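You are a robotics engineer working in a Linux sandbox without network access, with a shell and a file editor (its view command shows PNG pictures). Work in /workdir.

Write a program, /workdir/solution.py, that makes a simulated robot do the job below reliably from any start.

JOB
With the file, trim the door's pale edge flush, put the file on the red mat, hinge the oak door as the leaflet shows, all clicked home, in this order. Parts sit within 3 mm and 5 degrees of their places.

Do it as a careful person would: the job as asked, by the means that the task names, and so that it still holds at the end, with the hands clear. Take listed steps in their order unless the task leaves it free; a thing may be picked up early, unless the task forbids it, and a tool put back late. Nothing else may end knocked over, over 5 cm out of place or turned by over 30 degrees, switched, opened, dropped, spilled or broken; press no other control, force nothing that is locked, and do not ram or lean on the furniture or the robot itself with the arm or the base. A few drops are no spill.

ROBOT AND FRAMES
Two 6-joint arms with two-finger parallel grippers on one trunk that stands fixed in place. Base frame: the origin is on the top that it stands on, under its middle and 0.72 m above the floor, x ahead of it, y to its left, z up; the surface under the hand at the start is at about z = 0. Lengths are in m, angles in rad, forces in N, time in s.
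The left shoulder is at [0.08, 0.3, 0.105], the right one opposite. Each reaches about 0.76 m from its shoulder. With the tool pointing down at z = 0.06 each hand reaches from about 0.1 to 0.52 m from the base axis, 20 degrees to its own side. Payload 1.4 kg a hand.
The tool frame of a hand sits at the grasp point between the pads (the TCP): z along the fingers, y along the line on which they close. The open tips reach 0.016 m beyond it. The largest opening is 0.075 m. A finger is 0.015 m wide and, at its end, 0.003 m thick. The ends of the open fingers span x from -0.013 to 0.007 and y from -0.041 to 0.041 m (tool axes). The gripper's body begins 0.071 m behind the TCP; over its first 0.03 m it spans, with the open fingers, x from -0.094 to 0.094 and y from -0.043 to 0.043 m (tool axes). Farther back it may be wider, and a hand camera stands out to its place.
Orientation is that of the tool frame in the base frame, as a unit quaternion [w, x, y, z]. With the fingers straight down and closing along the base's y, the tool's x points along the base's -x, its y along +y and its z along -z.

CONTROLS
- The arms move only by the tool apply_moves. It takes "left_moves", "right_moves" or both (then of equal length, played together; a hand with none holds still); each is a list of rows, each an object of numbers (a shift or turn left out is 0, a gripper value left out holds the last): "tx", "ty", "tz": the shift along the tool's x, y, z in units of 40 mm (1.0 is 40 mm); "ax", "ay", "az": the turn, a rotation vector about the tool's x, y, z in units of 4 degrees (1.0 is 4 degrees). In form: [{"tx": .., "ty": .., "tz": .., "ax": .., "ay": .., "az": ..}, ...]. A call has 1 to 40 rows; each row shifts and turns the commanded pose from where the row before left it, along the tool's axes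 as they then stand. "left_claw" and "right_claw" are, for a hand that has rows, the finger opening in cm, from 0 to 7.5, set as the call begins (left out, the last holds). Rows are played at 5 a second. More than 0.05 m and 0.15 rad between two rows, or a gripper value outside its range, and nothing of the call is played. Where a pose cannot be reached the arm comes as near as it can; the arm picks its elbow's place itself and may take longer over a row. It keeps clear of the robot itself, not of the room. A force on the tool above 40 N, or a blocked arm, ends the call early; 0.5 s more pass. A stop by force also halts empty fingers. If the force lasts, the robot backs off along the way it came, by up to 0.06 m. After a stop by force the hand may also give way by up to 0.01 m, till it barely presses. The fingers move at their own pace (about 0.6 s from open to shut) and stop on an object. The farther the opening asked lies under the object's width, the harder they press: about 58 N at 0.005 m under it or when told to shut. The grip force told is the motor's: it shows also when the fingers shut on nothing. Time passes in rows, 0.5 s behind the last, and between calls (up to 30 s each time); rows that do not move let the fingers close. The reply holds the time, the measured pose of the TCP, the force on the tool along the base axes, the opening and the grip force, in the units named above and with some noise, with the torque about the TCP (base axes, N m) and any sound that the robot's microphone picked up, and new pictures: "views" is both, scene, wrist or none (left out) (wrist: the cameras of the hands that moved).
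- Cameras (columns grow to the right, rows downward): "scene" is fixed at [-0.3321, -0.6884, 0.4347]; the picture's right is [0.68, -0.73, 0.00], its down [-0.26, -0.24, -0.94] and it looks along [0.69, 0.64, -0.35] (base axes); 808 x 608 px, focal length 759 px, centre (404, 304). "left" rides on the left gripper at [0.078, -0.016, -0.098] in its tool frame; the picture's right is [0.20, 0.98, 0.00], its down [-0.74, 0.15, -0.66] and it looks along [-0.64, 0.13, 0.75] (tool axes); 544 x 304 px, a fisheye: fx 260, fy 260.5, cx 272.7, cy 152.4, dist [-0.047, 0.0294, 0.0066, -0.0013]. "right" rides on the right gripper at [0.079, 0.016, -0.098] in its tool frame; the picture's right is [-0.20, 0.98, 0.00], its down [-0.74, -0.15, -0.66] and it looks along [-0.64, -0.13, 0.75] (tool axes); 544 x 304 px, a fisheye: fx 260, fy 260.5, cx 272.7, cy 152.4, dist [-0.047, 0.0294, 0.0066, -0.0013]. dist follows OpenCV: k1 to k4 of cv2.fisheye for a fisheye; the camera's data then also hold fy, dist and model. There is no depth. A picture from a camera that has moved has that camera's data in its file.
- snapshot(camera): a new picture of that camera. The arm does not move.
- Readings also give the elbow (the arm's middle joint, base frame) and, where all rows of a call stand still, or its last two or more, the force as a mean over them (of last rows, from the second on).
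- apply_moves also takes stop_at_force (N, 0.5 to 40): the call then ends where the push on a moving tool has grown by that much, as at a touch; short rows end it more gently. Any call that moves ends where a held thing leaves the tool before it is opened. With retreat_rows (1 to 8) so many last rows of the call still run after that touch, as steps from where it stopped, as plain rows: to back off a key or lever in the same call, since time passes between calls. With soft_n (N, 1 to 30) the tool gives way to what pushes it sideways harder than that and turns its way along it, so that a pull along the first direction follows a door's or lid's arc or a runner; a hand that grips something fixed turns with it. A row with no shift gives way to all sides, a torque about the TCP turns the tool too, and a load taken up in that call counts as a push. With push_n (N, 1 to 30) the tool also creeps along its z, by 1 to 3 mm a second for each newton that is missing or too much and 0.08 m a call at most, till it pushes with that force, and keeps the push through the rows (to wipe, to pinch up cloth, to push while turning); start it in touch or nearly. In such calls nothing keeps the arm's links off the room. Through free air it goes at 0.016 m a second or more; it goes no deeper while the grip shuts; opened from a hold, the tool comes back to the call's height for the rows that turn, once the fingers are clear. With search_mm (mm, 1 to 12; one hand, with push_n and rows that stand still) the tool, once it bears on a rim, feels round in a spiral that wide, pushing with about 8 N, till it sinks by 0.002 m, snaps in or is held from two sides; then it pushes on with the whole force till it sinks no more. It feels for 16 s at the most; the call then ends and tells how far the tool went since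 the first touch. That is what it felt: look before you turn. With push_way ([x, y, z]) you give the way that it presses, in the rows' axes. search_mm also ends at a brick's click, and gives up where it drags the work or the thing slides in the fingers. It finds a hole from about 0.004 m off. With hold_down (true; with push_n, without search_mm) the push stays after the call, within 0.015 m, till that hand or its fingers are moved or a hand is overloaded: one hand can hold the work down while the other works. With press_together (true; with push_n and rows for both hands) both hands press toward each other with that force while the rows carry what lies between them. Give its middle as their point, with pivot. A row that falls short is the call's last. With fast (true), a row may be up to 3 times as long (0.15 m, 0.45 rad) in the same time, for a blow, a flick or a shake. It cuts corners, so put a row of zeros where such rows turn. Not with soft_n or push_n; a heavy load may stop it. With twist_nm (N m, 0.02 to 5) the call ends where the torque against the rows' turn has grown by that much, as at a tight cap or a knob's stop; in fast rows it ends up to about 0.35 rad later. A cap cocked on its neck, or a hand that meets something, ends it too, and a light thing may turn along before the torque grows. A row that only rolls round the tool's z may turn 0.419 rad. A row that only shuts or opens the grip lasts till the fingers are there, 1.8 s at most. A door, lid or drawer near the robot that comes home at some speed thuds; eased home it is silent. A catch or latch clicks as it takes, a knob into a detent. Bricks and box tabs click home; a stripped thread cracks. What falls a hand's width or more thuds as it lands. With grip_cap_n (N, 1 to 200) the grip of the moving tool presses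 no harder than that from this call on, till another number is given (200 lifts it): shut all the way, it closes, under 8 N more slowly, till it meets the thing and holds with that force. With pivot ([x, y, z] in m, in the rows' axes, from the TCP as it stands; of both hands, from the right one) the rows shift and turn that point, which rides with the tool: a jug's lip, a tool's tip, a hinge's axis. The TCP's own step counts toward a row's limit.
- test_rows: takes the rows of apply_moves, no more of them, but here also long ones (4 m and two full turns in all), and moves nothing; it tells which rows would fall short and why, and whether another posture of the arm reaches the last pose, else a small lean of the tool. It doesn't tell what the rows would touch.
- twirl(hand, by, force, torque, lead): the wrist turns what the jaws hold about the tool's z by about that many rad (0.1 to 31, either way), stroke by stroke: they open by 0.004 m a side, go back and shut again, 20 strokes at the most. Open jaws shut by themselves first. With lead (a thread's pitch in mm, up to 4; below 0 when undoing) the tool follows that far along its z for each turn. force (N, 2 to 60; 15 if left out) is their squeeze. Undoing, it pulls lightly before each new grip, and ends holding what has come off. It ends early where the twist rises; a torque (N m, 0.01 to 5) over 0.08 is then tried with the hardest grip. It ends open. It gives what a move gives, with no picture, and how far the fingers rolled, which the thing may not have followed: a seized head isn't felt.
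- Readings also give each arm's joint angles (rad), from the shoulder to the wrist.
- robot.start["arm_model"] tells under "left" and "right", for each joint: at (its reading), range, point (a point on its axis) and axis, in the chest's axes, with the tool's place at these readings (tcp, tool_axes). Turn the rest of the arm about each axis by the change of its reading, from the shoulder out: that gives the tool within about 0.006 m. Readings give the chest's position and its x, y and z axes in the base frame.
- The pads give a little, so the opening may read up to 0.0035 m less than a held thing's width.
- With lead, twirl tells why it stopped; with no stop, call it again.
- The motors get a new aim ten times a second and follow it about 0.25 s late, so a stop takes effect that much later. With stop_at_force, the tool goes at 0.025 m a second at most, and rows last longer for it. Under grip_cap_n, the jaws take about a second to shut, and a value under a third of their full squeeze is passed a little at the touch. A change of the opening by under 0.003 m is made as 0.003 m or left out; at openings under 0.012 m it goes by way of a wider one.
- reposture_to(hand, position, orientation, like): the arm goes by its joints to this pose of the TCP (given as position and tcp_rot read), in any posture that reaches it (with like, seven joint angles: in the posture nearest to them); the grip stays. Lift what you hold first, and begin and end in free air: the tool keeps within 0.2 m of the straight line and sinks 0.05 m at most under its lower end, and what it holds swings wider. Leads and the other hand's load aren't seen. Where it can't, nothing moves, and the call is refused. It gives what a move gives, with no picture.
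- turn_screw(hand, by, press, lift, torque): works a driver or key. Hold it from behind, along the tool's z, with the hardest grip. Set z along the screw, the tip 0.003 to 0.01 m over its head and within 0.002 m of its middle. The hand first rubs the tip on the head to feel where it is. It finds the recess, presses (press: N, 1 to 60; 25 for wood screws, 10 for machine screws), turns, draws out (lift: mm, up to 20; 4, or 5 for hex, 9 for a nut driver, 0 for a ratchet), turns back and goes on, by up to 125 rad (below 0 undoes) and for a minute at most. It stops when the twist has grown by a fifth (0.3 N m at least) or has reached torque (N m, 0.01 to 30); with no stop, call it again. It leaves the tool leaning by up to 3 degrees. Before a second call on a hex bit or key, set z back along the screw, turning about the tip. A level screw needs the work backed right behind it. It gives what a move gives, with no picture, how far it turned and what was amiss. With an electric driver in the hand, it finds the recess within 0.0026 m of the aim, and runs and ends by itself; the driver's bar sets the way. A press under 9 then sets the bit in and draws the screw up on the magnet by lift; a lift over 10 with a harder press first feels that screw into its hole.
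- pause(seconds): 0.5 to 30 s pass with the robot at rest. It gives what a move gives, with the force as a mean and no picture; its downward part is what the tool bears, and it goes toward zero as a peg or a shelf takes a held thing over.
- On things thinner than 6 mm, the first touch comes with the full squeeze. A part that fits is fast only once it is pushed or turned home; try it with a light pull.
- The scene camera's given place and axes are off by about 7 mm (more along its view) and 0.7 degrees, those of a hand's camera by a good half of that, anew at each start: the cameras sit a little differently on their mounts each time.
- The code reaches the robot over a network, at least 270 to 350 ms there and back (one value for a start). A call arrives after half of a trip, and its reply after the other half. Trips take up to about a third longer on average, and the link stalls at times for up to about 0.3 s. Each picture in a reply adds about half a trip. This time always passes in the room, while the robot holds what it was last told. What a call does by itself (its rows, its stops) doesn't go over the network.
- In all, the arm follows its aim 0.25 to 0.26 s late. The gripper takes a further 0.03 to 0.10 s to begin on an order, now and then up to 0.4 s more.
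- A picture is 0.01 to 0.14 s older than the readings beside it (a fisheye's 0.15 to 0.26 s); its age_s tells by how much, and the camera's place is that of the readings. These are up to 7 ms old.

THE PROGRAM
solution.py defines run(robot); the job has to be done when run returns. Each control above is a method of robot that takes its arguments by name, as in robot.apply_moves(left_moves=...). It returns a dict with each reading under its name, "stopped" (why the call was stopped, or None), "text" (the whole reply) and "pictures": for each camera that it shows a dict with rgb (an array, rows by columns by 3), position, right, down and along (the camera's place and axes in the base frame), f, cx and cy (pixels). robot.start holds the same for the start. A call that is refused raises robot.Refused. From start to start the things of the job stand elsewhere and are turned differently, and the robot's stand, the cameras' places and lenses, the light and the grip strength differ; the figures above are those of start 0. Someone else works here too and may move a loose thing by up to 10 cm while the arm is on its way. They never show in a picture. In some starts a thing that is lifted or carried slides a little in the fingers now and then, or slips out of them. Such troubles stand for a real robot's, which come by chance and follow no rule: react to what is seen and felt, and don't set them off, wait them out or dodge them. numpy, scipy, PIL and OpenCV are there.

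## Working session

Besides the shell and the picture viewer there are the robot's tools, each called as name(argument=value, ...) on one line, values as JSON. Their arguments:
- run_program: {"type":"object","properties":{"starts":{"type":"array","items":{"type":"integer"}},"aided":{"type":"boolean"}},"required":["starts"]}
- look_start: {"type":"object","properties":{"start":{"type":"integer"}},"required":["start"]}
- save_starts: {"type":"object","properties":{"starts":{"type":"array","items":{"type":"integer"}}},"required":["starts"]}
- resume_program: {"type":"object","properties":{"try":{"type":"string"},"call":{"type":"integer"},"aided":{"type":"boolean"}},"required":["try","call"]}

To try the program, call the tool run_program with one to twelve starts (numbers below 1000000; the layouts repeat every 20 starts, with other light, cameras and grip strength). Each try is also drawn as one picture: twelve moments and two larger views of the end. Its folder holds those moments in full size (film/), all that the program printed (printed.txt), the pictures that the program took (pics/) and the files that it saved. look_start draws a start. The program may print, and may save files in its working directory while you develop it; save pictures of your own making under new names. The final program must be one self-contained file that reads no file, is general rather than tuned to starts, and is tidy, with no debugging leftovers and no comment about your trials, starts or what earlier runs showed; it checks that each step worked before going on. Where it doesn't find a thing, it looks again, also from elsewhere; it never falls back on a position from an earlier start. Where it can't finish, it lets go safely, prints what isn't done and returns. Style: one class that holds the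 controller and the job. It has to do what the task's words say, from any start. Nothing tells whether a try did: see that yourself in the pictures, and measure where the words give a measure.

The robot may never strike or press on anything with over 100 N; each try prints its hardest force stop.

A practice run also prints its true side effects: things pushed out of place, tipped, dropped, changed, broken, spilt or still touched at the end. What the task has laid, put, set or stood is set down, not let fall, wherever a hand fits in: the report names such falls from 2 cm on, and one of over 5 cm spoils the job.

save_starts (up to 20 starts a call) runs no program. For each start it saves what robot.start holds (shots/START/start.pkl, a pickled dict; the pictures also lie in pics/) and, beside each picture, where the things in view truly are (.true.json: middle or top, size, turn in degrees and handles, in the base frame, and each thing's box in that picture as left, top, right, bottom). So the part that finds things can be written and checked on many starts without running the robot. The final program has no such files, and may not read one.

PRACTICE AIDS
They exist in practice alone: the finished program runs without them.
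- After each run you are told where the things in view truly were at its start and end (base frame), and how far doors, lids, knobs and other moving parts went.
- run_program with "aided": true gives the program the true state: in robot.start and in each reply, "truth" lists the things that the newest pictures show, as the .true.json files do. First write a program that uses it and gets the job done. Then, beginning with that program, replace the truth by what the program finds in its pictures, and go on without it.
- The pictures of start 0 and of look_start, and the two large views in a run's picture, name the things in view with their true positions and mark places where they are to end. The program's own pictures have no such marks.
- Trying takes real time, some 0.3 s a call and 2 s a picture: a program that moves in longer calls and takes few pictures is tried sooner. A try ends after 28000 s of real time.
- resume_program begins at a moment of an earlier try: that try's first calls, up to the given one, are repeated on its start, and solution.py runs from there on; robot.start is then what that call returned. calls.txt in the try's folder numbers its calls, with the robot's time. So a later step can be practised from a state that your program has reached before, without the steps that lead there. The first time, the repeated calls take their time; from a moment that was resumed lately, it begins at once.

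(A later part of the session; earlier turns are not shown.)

```bash
cd /workdir; cat dev/src/30_shapes.py; cat dev/exp.py
```

```text
# ---------------------------------------------------------------------- the shapes of things


def rectangle(x_from, x_to, half_width):
    return [(x_to, half_width), (x_from, half_width), (x_from, -half_width), (x_to, -half_width)]


def circle(radius, x=0.0, count=20):
    return ring((x, 0, 0), radius, count)[0][:, :2]


def prism(outline, low, high, shade=0, axes=np.eye(3)):
    """A convex solid along the third of axes; its shade is 1 if it is pale, -1 if it is dark and 0 if it mirrors."""
    bottom, top = (np.c_[outline, np.full(len(outline), z)] @ axes for z in (low, high))
    normals = np.vstack([unit(np.cross(np.roll(top, -1, 0) - top, axes[2])), axes[2], -axes[2]])
    edges = [line(rim[i - 1], rim[i], 0.002) for rim in (bottom, top) for i in range(len(rim))]
    rims = sum(len(points) for points, _ in edges)
    edges += [line(first, second, 0.002) for first, second in zip(bottom, top)]
    points, tangents = (np.vstack(part) for part in zip(*edges))
    return Record(normals=normals, offsets=(normals * np.vstack([top, top[0], bottom[0]])).sum(1),
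                  points=points, tangents=tangents, corners=np.vstack([bottom, top]), shade=shade,
                  sharp=(np.arange(len(points)) < rims) | (len(outline) < 12))


def front_of(solids, points, way):
    """For sight lines through points, along way to the eye: how far ahead the nearest surface is, and its shade."""
    ahead, shade = np.full(len(points), -np.inf), np.zeros(len(points))
    for solid in solids:
        slopes = solid.normals @ way + 1e-12
        steps = (solid.offsets - points @ solid.normals.T) / slopes
        enter, leave = steps[:, slopes < 0].max(1), steps[:, slopes > 0].min(1)
        nearer = (enter < leave) & (leave > ahead)
        ahead[nearer], shade[nearer] = leave[nearer], solid.shade
    return ahead, shade


def edge_table(solids, count, middle, radius):
    """For each way of looking, in steps of 10 degrees, count points within radius of middle on the edges that show.

    A row holds the point, the way across the edge to its paler side, the length that it stands
    for (mm), and whether the paler side is known.
    """
    points, tangents = np.vstack([s.points for s in solids]), np.vstack([s.tangents for s in solids])
    near = length(points - middle) <= radius
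    points, tangents, sharp = points[near], tangents[near], np.concatenate([solid.sharp for solid in solids])[near]
    table = np.zeros((19, 36, count, 8), np.float32)
    for row, column in np.ndindex(19, 36):
        way = turn_about(EZ, 10.0 * column) @ turn_about(EY, 10.0 * row + 0.1) @ EZ
        across = np.cross(tangents, way)
        (first, shade), (second, other) = (front_of(solids, points + side * 1e-4 * unit(across), way) for side in (1, -1))
        rim = np.minimum(first, second) < -0.01
        shown = (np.maximum(first, second) < np.where(sharp, 0.0008, 0.002)) & (sharp | rim)
        weights = 2 * length(across) * shown * np.where(rim | (shade != other), 1, np.where(shade < 0, 0.15, 0.6))
        picked = np.searchsorted(np.cumsum(weights), (np.arange(count) + 0.5) / count * weights.sum())
        table[row, column] = np.c_[points, unit(across) * np.where(shade < other, -1, 1)[:, None],
                                   np.full(len(points), weights.sum() / count), shade != other][picked]
    return table


def make_grips(choices):
    """Tool poses on a part, with their widths and costs.

    A choice gives the line that the fingers close on, the width, the point between the pads, how far
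    the tips reach beyond it, and a cost; the tool may stand at any angle round that line.
    """
    angles, frames = np.arange(0.0, 360.0, 4.0), []
    for closing, _, middle, depth, _ in choices:
        along = np.roll(closing, 1)
        rotations = turn_about(closing, angles) @ np.c_[np.cross(closing, along), closing, along]
        frames.append(pose(middle, rotations) @ pose((0.3 * depth - 0.0015, 0, depth - TIP[2])))
    widths, costs = (np.repeat([choice[i] for choice in choices], len(angles)) for i in (1, 4))
    return Record(frames=np.concatenate(frames), widths=widths, costs=costs)


def make_shape(name, solids, count, rests, turns, grips, focus=None):
    """A kind of thing, which looks the same in so many turns about z.

    The keys of rests are the angles about x in which it can lie, the values the cost of leaving it so on its way.
    Focus is the middle and radius of the piece that is sought in pictures, if that is not all of it.
    """
    corners, costs = np.vstack([solid.corners for solid in solids]), list(rests.values())
    rests, twins = turn_about(EX, np.array(list(rests), float)), turn_about(EZ, np.arange(turns) * 360.0 / turns)
    middle, radius = focus or ((corners.min(0) + corners.max(0)) / 2, length(np.ptp(corners, axis=0)) / 2)
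    return Record(name=name, solids=solids, table=edge_table(solids, count, middle, radius), corners=corners,
                  outline=np.vstack([corners] + [solid.points[::6] for solid in solids]),
                  middle=middle, radius=radius,
                  rests=rests, rest_costs=costs, ups=(rests[:, 2] @ twins).reshape(-1, 3), twins=pose(rotation=twins),
                  grips=make_grips(grips))


def make_shapes():
    """Each part's origin lies on the face that it is seated with."""
    flange = [(0.018, 0.017), (-0.001, 0.032), (-0.0185, 0.032), (-0.0185, -0.032), (-0.001, -0.032), (0.018, -0.017)]
    hinge = [prism(circle(0.017), -0.011, 0), prism(flange, 0, 0.0026),
             prism(rectangle(-0.0128, 0.011, 0.0104), 0.0026, FLANGE_TOP, -1),
             prism(rectangle(-0.0036, 0.0085, 0.006), FLANGE_TOP, 0.0126),
             prism(rectangle(0.0085, 0.069, 0.0075), 0.008, ARM_TOP - 0.0002),
             prism(rectangle(SLOT_X - 0.0102, SLOT_X + 0.0105, 0.003), ARM_TOP - 0.0002, ARM_TOP),
             prism(circle(0.0035, 0.0635, 12), ARM_TOP - 0.0002, ARM_TOP)]
    hinge_grips = [(closing, 0.015, (x, 0, 0.016), 0.005, cost)
                   for closing in (EY, -EY) for x, cost in ((0.023, 0), (0.034, 0.5))]
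    pin = [prism(circle(0.0065), 0, 0.0095, 1), prism(circle(0.0022, count=12), -0.0117, 0, 1)]
    pin_grips = [(EY, 0.013, (0, 0, 0.0055), depth, cost) for depth, cost in ((0.0035, 0), (0.0016, 0.4))]
    pin_grips += [(closing, 0.022, (0, 0, -0.001), 0.004, 2) for closing in (EZ, -EZ)]
    cover = [prism(rectangle(-0.0182, 0.0182, 0.0079), 0, 0.0073, -1),
             prism(rectangle(-0.01, 0.01, 0.0025), -0.0061, 0, -1)]
    cover_grips = [(closing, width, (0, 0, z), depth, cost + more)
                   for closing, width, cost in ((EY, 0.016, 0), (EX, 0.037, 0.4))
                   for z, depth, more in ((0.0042, 0.0024, 0), (0.0053, 0.0013, 0.5))]
    along_x = np.array([EY, EZ, EX])
    blade = [(0.1885, 0.0118), (-0.06, 0.0118), (-0.0746, 0.005), (-0.0746, -0.005), (-0.06, -0.0118), (0.1885, -0.0118)]
    file = [prism(blade, -0.0027, 0.0027), prism(circle(0.0073, count=12), -0.086, -0.0746, 1, along_x),
            prism(circle(0.0105, count=12), -0.14, -0.086, -1, along_x),
            prism(circle(0.011, count=12), -0.1885, -0.14, -1, along_x)]
    file_grips = [(closing, 0.025, (FILE_GRIP, 0, 0), 0.0055, 0) for closing in (EY, -EY)]
    return {"file": make_shape("file", file, 100, {0: 2}, 1, file_grips, (-0.078 * EX, 0.028)),
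            "hinge": make_shape("hinge", hinge, 160, {0: 2}, 1, hinge_grips),
            "pin": make_shape("pin", pin, 50, {0: 2, 90: 2, 180: 2}, 24, pin_grips),
            "cover": make_shape("cover", cover, 64, {0: 2, 41: 5, 90: 2, 180: 2}, 2, cover_grips)}


def make_gripper():
    """Points on the outside of the shut gripper, and the side (1, -1 or 0) to which each one opens."""
    levels = np.array([16, 13, 10, 6, 1, -5, -13, -22, -32, -43, -57, -72]) / 1000
    z, share, outer, side = combinations(levels, (0, 0.5, 1), (0, 1), (1, -1))
    table = np.array(FINGER)[::-1].T
    back, front, thick = (np.interp(z, table[0], column) for column in table[1:])
    body = np.c_[tuple(combinations((-0.097, -0.06, -0.025, 0.014), (-0.047, 0, 0.047), (-0.068, -0.1)))]
    wrist = np.c_[tuple(combinations((-0.085, -0.005), (-0.04, 0.04), (-0.15, -0.22)))]
    ways = unit(np.c_[tuple(combinations(*[(-1, 0, 1)] * 3))])
    camera = 0.022 * ways + (0.078, 0, -0.098) + 0.016 * np.sign(ways) * EY
    points = np.vstack([np.c_[back + share * (front - back), side * outer * thick, z], body, wrist, camera])
    return Record(points=points, sides=np.r_[side, np.zeros(len(points) - len(side))])


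def map_cells(points):
    return (points[..., 1::-1] - MAP_CORNER[::-1]) * 1000


def height_under(heights, points):
    cells = np.clip(np.rint(map_cells(points)).astype(np.int32), 0, (MAP_SIZE[1] - 1, MAP_SIZE[0] - 1))
    return heights[cells[..., 1], cells[..., 0]]


def draw_level(heights, outline, height, middle=(0, 0)):
    cells = np.rint(map_cells(np.add(outline, middle)) * 16).astype(np.int32)
    cv2.fillConvexPoly(heights, cv2.convexHull(cells), height, shift=4)


def make_floor():
    """The heights of table, board and door. Holes are drawn wide, so that their parts fit in with ease."""
    floor = np.zeros(MAP_SIZE, np.float32)
    draw_level(floor, rectangle(-BOARD_HALF[0], *BOARD_HALF), BOARD_TOP)
    draw_level(floor, rectangle(-MAT_HALF[0], *MAT_HALF), MAT_TOP, (0, MAT_Y))
    for x, y in zip(*combinations((-0.1, 0.1), (-0.15, 0.15))):
        draw_level(floor, rectangle(-0.016, 0.016, 0.016), 0.041, (DOOR_X + x, y))
    draw_level(floor, rectangle(-DOOR_HALF[0], *DOOR_HALF), DOOR_TOP, (DOOR_X, 0))
    for y in (CUP_Y, -CUP_Y):
        draw_level(floor, circle(CUP_RADIUS + 0.002), 0.038, (CUP_X, y))
    for middle in HOLDERS["hinge"]:
        draw_level(floor, circle(CUP_RADIUS + 0.002), 0.006, middle)
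        draw_level(floor, rectangle(0.053, 0.063, 0.005), 0.026, middle)
    for middle in HOLDERS["pin"]:
        draw_level(floor, circle(0.004), 0.005, middle)
    for middle in HOLDERS["cover"]:
        draw_level(floor, rectangle(-0.012, 0.012, 0.004), 0.011, middle)
    return floor


def widened(heights, cells):
    return cv2.dilate(heights, cv2.getStructuringElement(cv2.MORPH_ELLIPSE, (2 * cells + 1,) * 2))


def gap_under(heights, points):
    return (points[..., 2] - height_under(heights, points)).min(-1)


def dropped(shape, frames, floor):
    """The part's poses, raised or lowered until it touches the floor."""
    return shifted(frames, -gap_under(floor, apply(frames, shape.corners))[..., None] * EZ)


def laid_file(shape, spot, yaw, floor):
    """The pose in which the file comes to rest over spot."""
    frames = pose(spot, turn_about(EZ, yaw) @ turn_about(EY, np.arange(-20, 20, 0.25)))
    frames = shifted(frames, -gap_under(floor, apply(frames, shape.outline))[:, None] * EZ)
    return frames[apply(frames, FILE_BALANCE * EX)[:, 2].argmin()]


def filing_pose(y, yaw):
    """The file with its tip a little raised, touching the door's edge at y just beyond the fingers."""
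    ahead = 0.006 + (0.004 + 0.003 * np.abs(np.sin(np.radians(yaw)))) / np.cos(np.radians(yaw))
    contact = np.stack(np.broadcast_arrays(FILE_GRIP + ahead, -0.0125 * np.sign(yaw), -0.003), -1)
    edge = np.stack(np.broadcast_arrays(EDGE_X, y, DOOR_TOP), -1)
    return pose(edge, turn_about(EZ, yaw) @ turn_about(EY, -3.5)) @ pose(-contact)


# ---------------------------------------------------------------------- fitting shapes to pictures


def make_window(view, spot, radius, boxes=(BOARD_BOX, DOOR_BOX)):
    """What a view shows round spot, as a plain camera would see it: edge maps at three blurs.

    A map holds the way to the paler side, as long as the edge is sure, and how far the sight reaches.
    """
    eye, focal = view.frame[:3, 3], 300.0
    along = unit(spot - eye)
    right = unit(np.cross(view.frame[:3, 1], along))
    frame = pose(eye, np.c_[right, np.cross(along, right), along])
    half = int(min(focal * radius / length(spot - eye), 160)) + 6
    steps = np.arange(-half, half + 1) / focal
    rays = plane_grid(steps, steps, 1.0).transpose(1, 0, 2) @ frame[:3, :3].T
    pixels = project(view, eye + rays)
    colours = sample(view.rgb, pixels, mode=cv2.INTER_CUBIC).astype(np.float32)
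    light = cv2.GaussianBlur(colours, (0, 0), 5) + 12
    reach = np.min([box_entry(eye, rays, *box) for box in boxes], 0).clip(0, 2) + 0.001 if boxes else 2
    free = 1 - cv2.dilate(sample(view.gripper, pixels, 1, cv2.INTER_NEAREST), np.ones((5, 5), np.uint8))
    maps = []
    for blur in (3.0, 1.7, 0.9):
        smooth = cv2.GaussianBlur(colours, (0, 0), blur)
        slope = (cv2.Scharr(smooth, -1, 1, 0) + 1j * cv2.Scharr(smooth, -1, 0, 1)) * (blur + 1) / 16 / light
        way = np.sqrt((slope ** 2).mean(-1))
        way *= np.where((way * slope[..., 2].conj()).real < 0, -1, 1) * free
        way /= cv2.dilate(np.abs(way), np.ones((int(3 * blur) | 3,) * 2, np.uint8)) + 0.05
        maps.append(np.dstack([way.real, way.imag, reach * free]).astype(np.float32))
    return Record(back=inverse(frame), focal=focal, half=half, maps=maps, colours=colours)


def edge_match(shape, window, frames, level):
    """For each pose of the part: the length of its edges that the window confirms, and of those in sight (mm)."""
    local = (window.back @ frames).astype(np.float32)
    way = unit(-(apply(local, shape.middle)[:, None] @ local[:, :3, :3])[:, 0])
    rows = shape.table[np.rint(np.degrees(np.arccos(way[:, 2].clip(-1, 1))) / 10).astype(int),
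                       np.rint(np.degrees(np.arctan2(way[:, 1], way[:, 0])) / 10).astype(int) % 36]
    rows = rows[:, ::1 if level else 2]
    points, across = apply(local, rows[..., :3]), rows[..., 3:6] @ local[:, :2, :3].transpose(0, 2, 1)
    found = sample(window.maps[level], points[..., :2] * (window.focal / points[..., 2:]) + window.half)
    along = found[..., 0] * across[..., 0] + found[..., 1] * across[..., 1]
    along = np.where(rows[..., 7] > 0, np.maximum(along, 0), np.abs(along))
    weights = rows[..., 6] * (points[..., 2] < found[..., 2]) * (1 if level else 2)
    return (weights * along ** 3 / (found[..., 0] ** 2 + found[..., 1] ** 2 + 1e-6)).sum(1), weights.sum(1)


def fit_score(shape, windows, frames, level):
    return sum(np.dot((1, -0.3), edge_match(shape, window, frames, level)) for window in windows)


def best_turn(shape, view, pivot, axis, frame, angles, boxes=()):
    """The one of the angles (degrees) about axis through pivot that makes the part's pose suit the view, and that pose."""
    frames = pose(pivot, turn_about(axis, angles)) @ shifted(frame, -pivot)
    middles = apply(frames, shape.middle)
    windows = [make_window(view, middles.mean(0), shape.radius + length(np.ptp(middles, axis=0)) / 2, boxes)]
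    best = np.argmax(sum(fit_score(shape, windows, frames, level) for level in (1, 2)) - 0.3 * np.abs(angles))
    return angles[best], frames[best]


def rest_cost(shape, frames, floor):
    """Counts against poses that sink into the floor, float over it, lean or are upside down."""
    gap = gap_under(floor, apply(frames, shape.corners)) * 1000
    lean = np.degrees(np.arccos((frames[:, 2, :3] @ shape.ups.T).max(1).clip(-1, 1)))
    faults = 2 * np.clip(-gap - 1, 0, 8) + np.clip(gap - 1, 0, 6) + np.minimum(lean / 3, 3) + 2 * (frames[:, 2, 2] < -0.9)
    return shape.radius * 80 * faults


def fit_shape(shape, windows, frames, cost, random, freedom=np.ones(6), stages=((0, 40), (1, 14), (2, 5), (2, 2))):
    """Climbs from the best of these poses to the one that suits the windows; returns it and its score."""
    for stage, (level, keep) in enumerate(stages):
        scores = fit_score(shape, windows, frames, level) - cost(frames)
        best = np.argsort(-scores)[:keep]
        frames, scores, brood = frames[best], scores[best], 160 // len(best) + 4
        for _ in range(8):
            sizes = 0.003 * 0.55 ** stage * random.uniform(0.3, 1, (len(frames), brood, 1)) ** 2
            twists = random.normal(size=(len(frames), brood, 6)) * sizes * np.repeat([1, 1.2 / shape.radius], 3)
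            twists[:, ::2] *= (1, 1, 0, 0, 0, 1)
            middles = frames @ pose(shape.middle)
            tried = (nudged(middles[:, None], twists * freedom) @ pose(-shape.middle)).reshape(-1, 4, 4)
            results = (fit_score(shape, windows, tried, level) - cost(tried)).reshape(-1, brood)
            better = results.max(1) > scores
            frames[better] = tried[np.arange(len(frames)) * brood + results.argmax(1)][better]
            scores = np.maximum(scores, results.max(1))
    return frames[scores.argmax()], scores.max()


def rest_guesses(shape, rest, spot, spread, count, floor, random):
    """Poses in which the part might lie within spread of spot."""
    leans = random.normal(size=(count, 3)) * (0.28, 0.28, 0) * (random.random((count, 1)) < 0.5)
    rotations = turn_about(EZ, random.uniform(0, 360, count)) @ turn(leans) @ rest
    middles = spot + random.uniform(-spread, spread, (count, 3))
    return dropped(shape, pose(middles - rotations @ shape.middle, rotations), floor)


def levelled(shape, frame):
    """A fitted pose without the small lean that a fit leaves; a round part's y axis is laid level."""
    if len(shape.twins) > 2:
        side = unit(np.cross(frame[:3, 2], EZ))
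        frame = pose(frame[:3, 3], np.c_[np.cross(side, frame[:3, 2]), side, frame[:3, 2]])
    ups = shape.ups @ frame[:3, :3].T
    lean = np.cross(ups[ups[:, 2].argmax()], EZ)
    if length(lean) > 0.003 / (shape.radius + 0.004):
        return frame
    return nudged(frame @ pose(shape.middle), np.r_[0, 0, 0, lean]) @ pose(-shape.middle)


def in_sight(view, spots):
    """Whether neither the gripper nor the board hides these spots from the view."""
    eye, spots = view.frame[:3, 3], np.asarray(spots)
    hidden = sample(view.gripper, project(view, spots).reshape((1, 1, 2) if spots.ndim == 1 else (len(spots), -1, 2)),
                    1, cv2.INTER_NEAREST).reshape(spots.shape[:-1])
    return (hidden == 0) & unblocked(eye, spots)


def unblocked(eyes, spots):
    return np.minimum(box_entry(eyes, spots - eyes, *BOARD_BOX), box_entry(eyes, spots - eyes, *DOOR_BOX)) > 1


def grid_colours(view, grid):
    """The logarithms of the colours that the view shows on a grid, and where it shows them."""
    colours = np.log(cv2.GaussianBlur(sample(view.smooth, project(view, grid)), (0, 0), 1.1) + 12)
    return colours, in_sight(view, grid) & (length(grid - view.frame[:3, 3]) < 0.42)


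def file_marks(view, grid):
    """How much darker, and how much greyer, than both its sides each point of the grid is; and whether it shows."""
    colours, seen = grid_colours(view, grid)
    disc = cv2.getStructuringElement(cv2.MORPH_ELLIPSE, (19, 19))
    marks = [cv2.morphologyEx(image * seen, cv2.MORPH_BLACKHAT, disc)
             for image in (colours[..., 0], colours[..., 0] - colours[..., 2])]
    return np.dstack([marks[0].clip(0, 1), (2 * marks[1]).clip(0, 1), np.ones(seen.shape, np.float32)]) * seen[..., None]


def ridge_heights(view, ys):
    """How much a pale line stands out along the door's near edge at each of ys, and whether the view can tell."""
    edge, steps = np.stack(np.broadcast_arrays(EDGE_X, ys, DOOR_TOP), 1), np.arange(-0.0035, 0.0061, 0.0005)
    sight = unit(edge - view.frame[:3, 3])
    grid = edge[:, None] + steps[:, None] * unit(np.cross(sight, EY))[:, None]
    light = np.log(cv2.blur(sample(view.smooth, project(view, grid))[..., 1], (1, 5)) + 8)
    before, behind = np.minimum.accumulate(light, 1), np.minimum.accumulate(light[:, ::-1], 1)[:, ::-1]
    free = in_sight(view, grid - 0.01 * sight[:, None]).all(1) & (sight[:, 0] > 0.27)
    return (light - np.maximum(before, behind))[:, 4:-5].max(1), cv2.erode(np.uint8(free), np.ones((9, 1)))[:, 0] > 0


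def blobs(view, grid, shade):
    """Small pale or dark patches on the grid that are less brown than wood, as (strength, spot)."""
    colours, seen = grid_colours(view, grid)
    image = shade * (colours[..., 2] if shade > 0 else colours.mean(2))
    around = np.maximum(*(cv2.morphologyEx(image, cv2.MORPH_OPEN, np.ones(size)) for size in ((27, 1), (1, 27))))
    if seen.sum() < 100:
        return []
    brown = colours[..., 0] - colours[..., 2]
    neutral = np.clip((max(np.percentile(brown[seen], 90), 0.45) - brown - 0.06) / 0.1, 0, 1)
    strength = cv2.GaussianBlur((image - around) * neutral * cv2.erode(np.uint8(seen), None), (0, 0), 2 - shade / 2)
    peaks = (strength == cv2.dilate(strength, np.ones((9, 9)))) & (strength > 0.08)
    return list(zip(strength[peaks], grid[peaks]))

import os, time, glob
from util import *
class Spy:
    """counts calls, keeps replies"""
    def __init__(s,robot,n=0): s.r=robot; s.start=robot.start; s.Refused=robot.Refused; s.n=n; s.job=None; s.last=robot.start; s.truth=robot.start.get('truth') or []
    def __getattr__(s,name):
        f=getattr(s.r,name)
        def g(**k):
            o=f(**k); s.n+=1; s.last=o
            with open('log.pkl','ab') as F: pickle.dump((s.n,name,k,{a:b for a,b in o.items() if a!='pictures'}),F)
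            if 'truth' in o and o.get('pictures'): s.truth=o['truth']
            odd=[l[:170] for l in o['text'].split('\n') if 'heard' in l or 'out of reach' in l]
            if o.get('stopped') or odd: say(s.n,'!!',(o.get('stopped') or '')[:170],*odd)
            return o
        return g
def say(*a):
    with open('trace.txt','a') as F: print(*a,file=F)
def mm(v,k=1): return np.round(np.asarray(v)*1e3,k).tolist() if k else np.round(np.asarray(v)*1e3).astype(int).tolist()
def tw(a,b): return np.round(twist_between(a,b)*[1e3,1e3,1e3,57.3,57.3,57.3],1).tolist()
def tilt(F): return np.degrees(np.arccos(np.clip(F[2,2],-1,1)))
def tp(T): return 'y%.0f p%.0f s%.0f'%(np.degrees(np.arctan2(-T[0,1],T[1,1])),np.degrees(np.arcsin(-T[2,0])),np.degrees(np.arcsin(T[2,1])))
def ps(F): return '%s t%.0f h%.0f'%(mm(F[:3,3],0),tilt(F),heading(F))
class Exp(DoorJob):
    def __init__(s,robot,resume=None):
        if resume:
            s.__dict__.update(load(resume)); n=s.robot; s.robot=Spy(robot,n[0]); s.robot.start=n[1]; s.nv=1000; s.reading=robot.start
            s.shapes,s.floor,s.gripper=make_shapes(),make_floor(),make_gripper()
            for p in s.parts: p.shape=s.shapes[p.shape.name]
        else:
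            super().__init__(Spy(robot)); s.nv=0
            s.num=int(os.getcwd().split('start')[1].split('_')[0]); s.origin=true_board(s.num)
    def checkpoint(s,name):
        d=dict(s.__dict__); d['robot']=(s.robot.n,s.robot.start)
        for k in ('shapes','floor','gripper'): d.pop(k)
        pickle.dump(d,open(f'ck_{name}.pkl','wb')); say('checkpoint',name,'call',s.robot.n)
    def look(s,hand,*a,**k):
        v=super().look(hand,*a,**k); s.nv+=1
        d=Record(**{k:x for k,x in vars(v).items() if k not in('smooth','blocked','gripper')}); d.truth=s.robot.truth; d.origin=s.origin; d.opening=s.opening(hand); d.call=s.robot.n
        d.mount=s.mount(hand); h=s.arms[hand].held; d.held=h and (h.shape.name,h.in_hand); d.parts=[(p.shape.name,p.pose,p.seated) for p in s.parts if p is not h]
        pickle.dump(d,open(f'v{s.nv:03d}.pkl','wb')); s.last=v
        if v.agree<.45 or length(v.twist[:3])>.003: say(s.robot.n,f'   look v{s.nv} agree {v.agree:.2f} twist',mm(v.twist[:3]))
        return v
    def vs(s,shape,F):
        L=[t for t in s.robot.truth if t['name'].split()[-1]==shape.name and 'goal' not in t['name']]
        if not L or F is None: return 'no truth'
        c=apply(F,shape.corners); c=(c.min(0)+c.max(0))/2 if 0 else apply(F,shape.middle)
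        t=min(L,key=lambda t:length(np.array(t['centre'])-s.origin-c))
        return 'err %s t%s y%s'%(mm(c+s.origin-t['centre']),t['tilt'],t['yaw'])
    def note(s,what,*a):
        n=s.robot.n
        if what in('examine','hover'): p,F,sh=a; say(n,f'v{s.nv}',what,p.shape.name,F is not None and ps(F),'share %.2f'%sh,s.vs(p.shape,F),*(['moved',tw(p.pose,F)] if what=='hover' else []))
        elif what=='in hand':
            p,F,sh=a; h=[h for h in HANDS if s.arms[h].held is p][0]; d=tw(p.in_hand,F)
            say(n,f'v{s.nv}',' in hand',d[0::2],'share %.2f'%sh,'agree %.2f'%s.last.agree,ps(s.tool(h)@F),s.vs(p.shape,s.tool(h)@F))
        elif what=='shut': p,h,T=a; say(n,' shut miss',tw(T,s.tool(h)),'w',s.opening(h))
        elif what in('shake','push','stroked'):
            h,F=(a[0],a[1]) if what!='stroked' else ('right',a[0]); say(n,'  ',what,*a[2:],tw(F,s.held_pose(h)),'F',s.reading[h+'_force'],'w',s.opening(h))
        elif what=='plan':
            p,q=a; G=p.shape.grips.frames[q.grip]; s.checkpoint(f'p{n}')
            say(n,'PLAN',p.shape.name,ps(p.pose),'c %.1f'%q.cost,q.hand,'g',q.grip//90,tp(p.pose@q.twin@G),'->',ps(q.target),tp(q.target@G),'final' if q.final else 'stage')
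        elif what=='ridges': say(n,'ridges',np.round(a[0][::5]*100).astype(int).tolist())
        else: say(n,'  ',what,*[np.round(x,3) if not isinstance(x,str) else x for x in a])
    def trim_edge(s):
        s.checkpoint('trim'); return super().trim_edge()
    def hinge_door(s):
        s.checkpoint('hinge'); return super().hinge_door()
```

```bash
cd /workdir; cat dev/util.py dev/tv.py | head -120
```

```text
import pickle, cv2, numpy as np
from job import *
np.set_printoptions(linewidth=200,suppress=True,precision=2)
def save(f,im): cv2.imwrite('/workdir/pics/'+f,np.ascontiguousarray(im[...,::-1] if im.ndim==3 else im))
def grid(ims,cols):
    h=max(i.shape[0] for i in ims); w=max(i.shape[1] for i in ims); r=(len(ims)+cols-1)//cols
    M=np.zeros((h*r,w*cols,3),np.uint8)
    for k,i in enumerate(ims): M[k//cols*h:k//cols*h+i.shape[0],k%cols*w:k%cols*w+i.shape[1]]=i if i.ndim==3 else i[...,None]
    return M
def load(f): return pickle.load(open(f,'rb'))
def start(s): return load(f'/workdir/shots/{s}/start.pkl')
def true_board(s):
    import json
    return np.array([t for t in json.load(open(f'/workdir/shots/{s%20}/pics/000_scene.true.json'))['things'] if 'board' in t['name']][0]['centre'][:2]+[0])
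def big(view,scale=1,gamma=1):
    return cv2.resize((255*(view.rgb/255.)**gamma).astype(np.uint8),None,fx=scale,fy=scale,interpolation=cv2.INTER_CUBIC)
def dots(im,view,P,scale=1,col=(0,255,0),r=1):
    for u in (project(view,P)+.5)*scale-.5:
        if abs(u).max()<1e4: cv2.circle(im,tuple(np.round(u*8).astype(int).tolist()),int(r*8),col,-1,cv2.LINE_AA,3)
    return im
def lines(im,view,Ls,scale=1,col=(0,255,0)):
    for L in Ls:
        uv=(project(view,L)+0.5)*scale-0.5
        cv2.polylines(im,[np.round(np.clip(uv,-5000,5000)*8).astype(np.int32)],False,col,1,cv2.LINE_AA,3)
    return im
def outline(im,mask,scale=1,col=(0,255,255)):
    m=cv2.resize(mask.astype(np.uint8),None,fx=scale,fy=scale,interpolation=cv2.INTER_NEAREST)
    cv2.drawContours(im,cv2.findContours(m,cv2.RETR_LIST,cv2.CHAIN_APPROX_NONE)[0],-1,col,1); return im
def offline(s):
    j=DoorJob(Record(start=start(s))); j.board=pose(true_board(s)); return j
def calls(d):
    out=[]
    with open(d+'/log.pkl','rb') as F:
        while True:
            try: out.append(pickle.load(F))
            except EOFError: return out
from exp import *
SH=make_shapes()
def getv(run,n,j=None):
    d=glob.glob(f'/workdir/runs/{run}*')[0]; v=load(f'{d}/v{n:03d}.pkl'); v.smooth=cv2.GaussianBlur(v.rgb.astype(np.float32),(0,0),.7)
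    v.gripper=DoorJob.gripper_mask(None,v,v.tool,v.opening); return v
def overlay(v,items,scale=2,crop=None,gamma=.8):
    im=big(v,scale,gamma)
    for shape,F,col in items:
        way=unit((v.frame[:3,3]-apply(F,shape.middle))@F[:3,:3]); rows=shape.table[round(np.degrees(np.arccos(way[2]))/10),round(np.degrees(np.arctan2(way[1],way[0]))/10)%36]
        dots(im,v,apply(F,rows[:,:3]),scale,col,.9)
    if crop is not None:
        P,h=crop; c=np.round((project(v,P)+.5)*scale).astype(int); h*=scale; im=np.pad(im,((2*h,)*2,(2*h,)*2,(0,0)))[c[1]+h:c[1]+3*h,c[0]+h:c[0]+3*h]
    return im[::-1,::-1].copy()
def label(im,t): cv2.putText(im,t,(3,13),0,.45,(0,255,0)); return im
```

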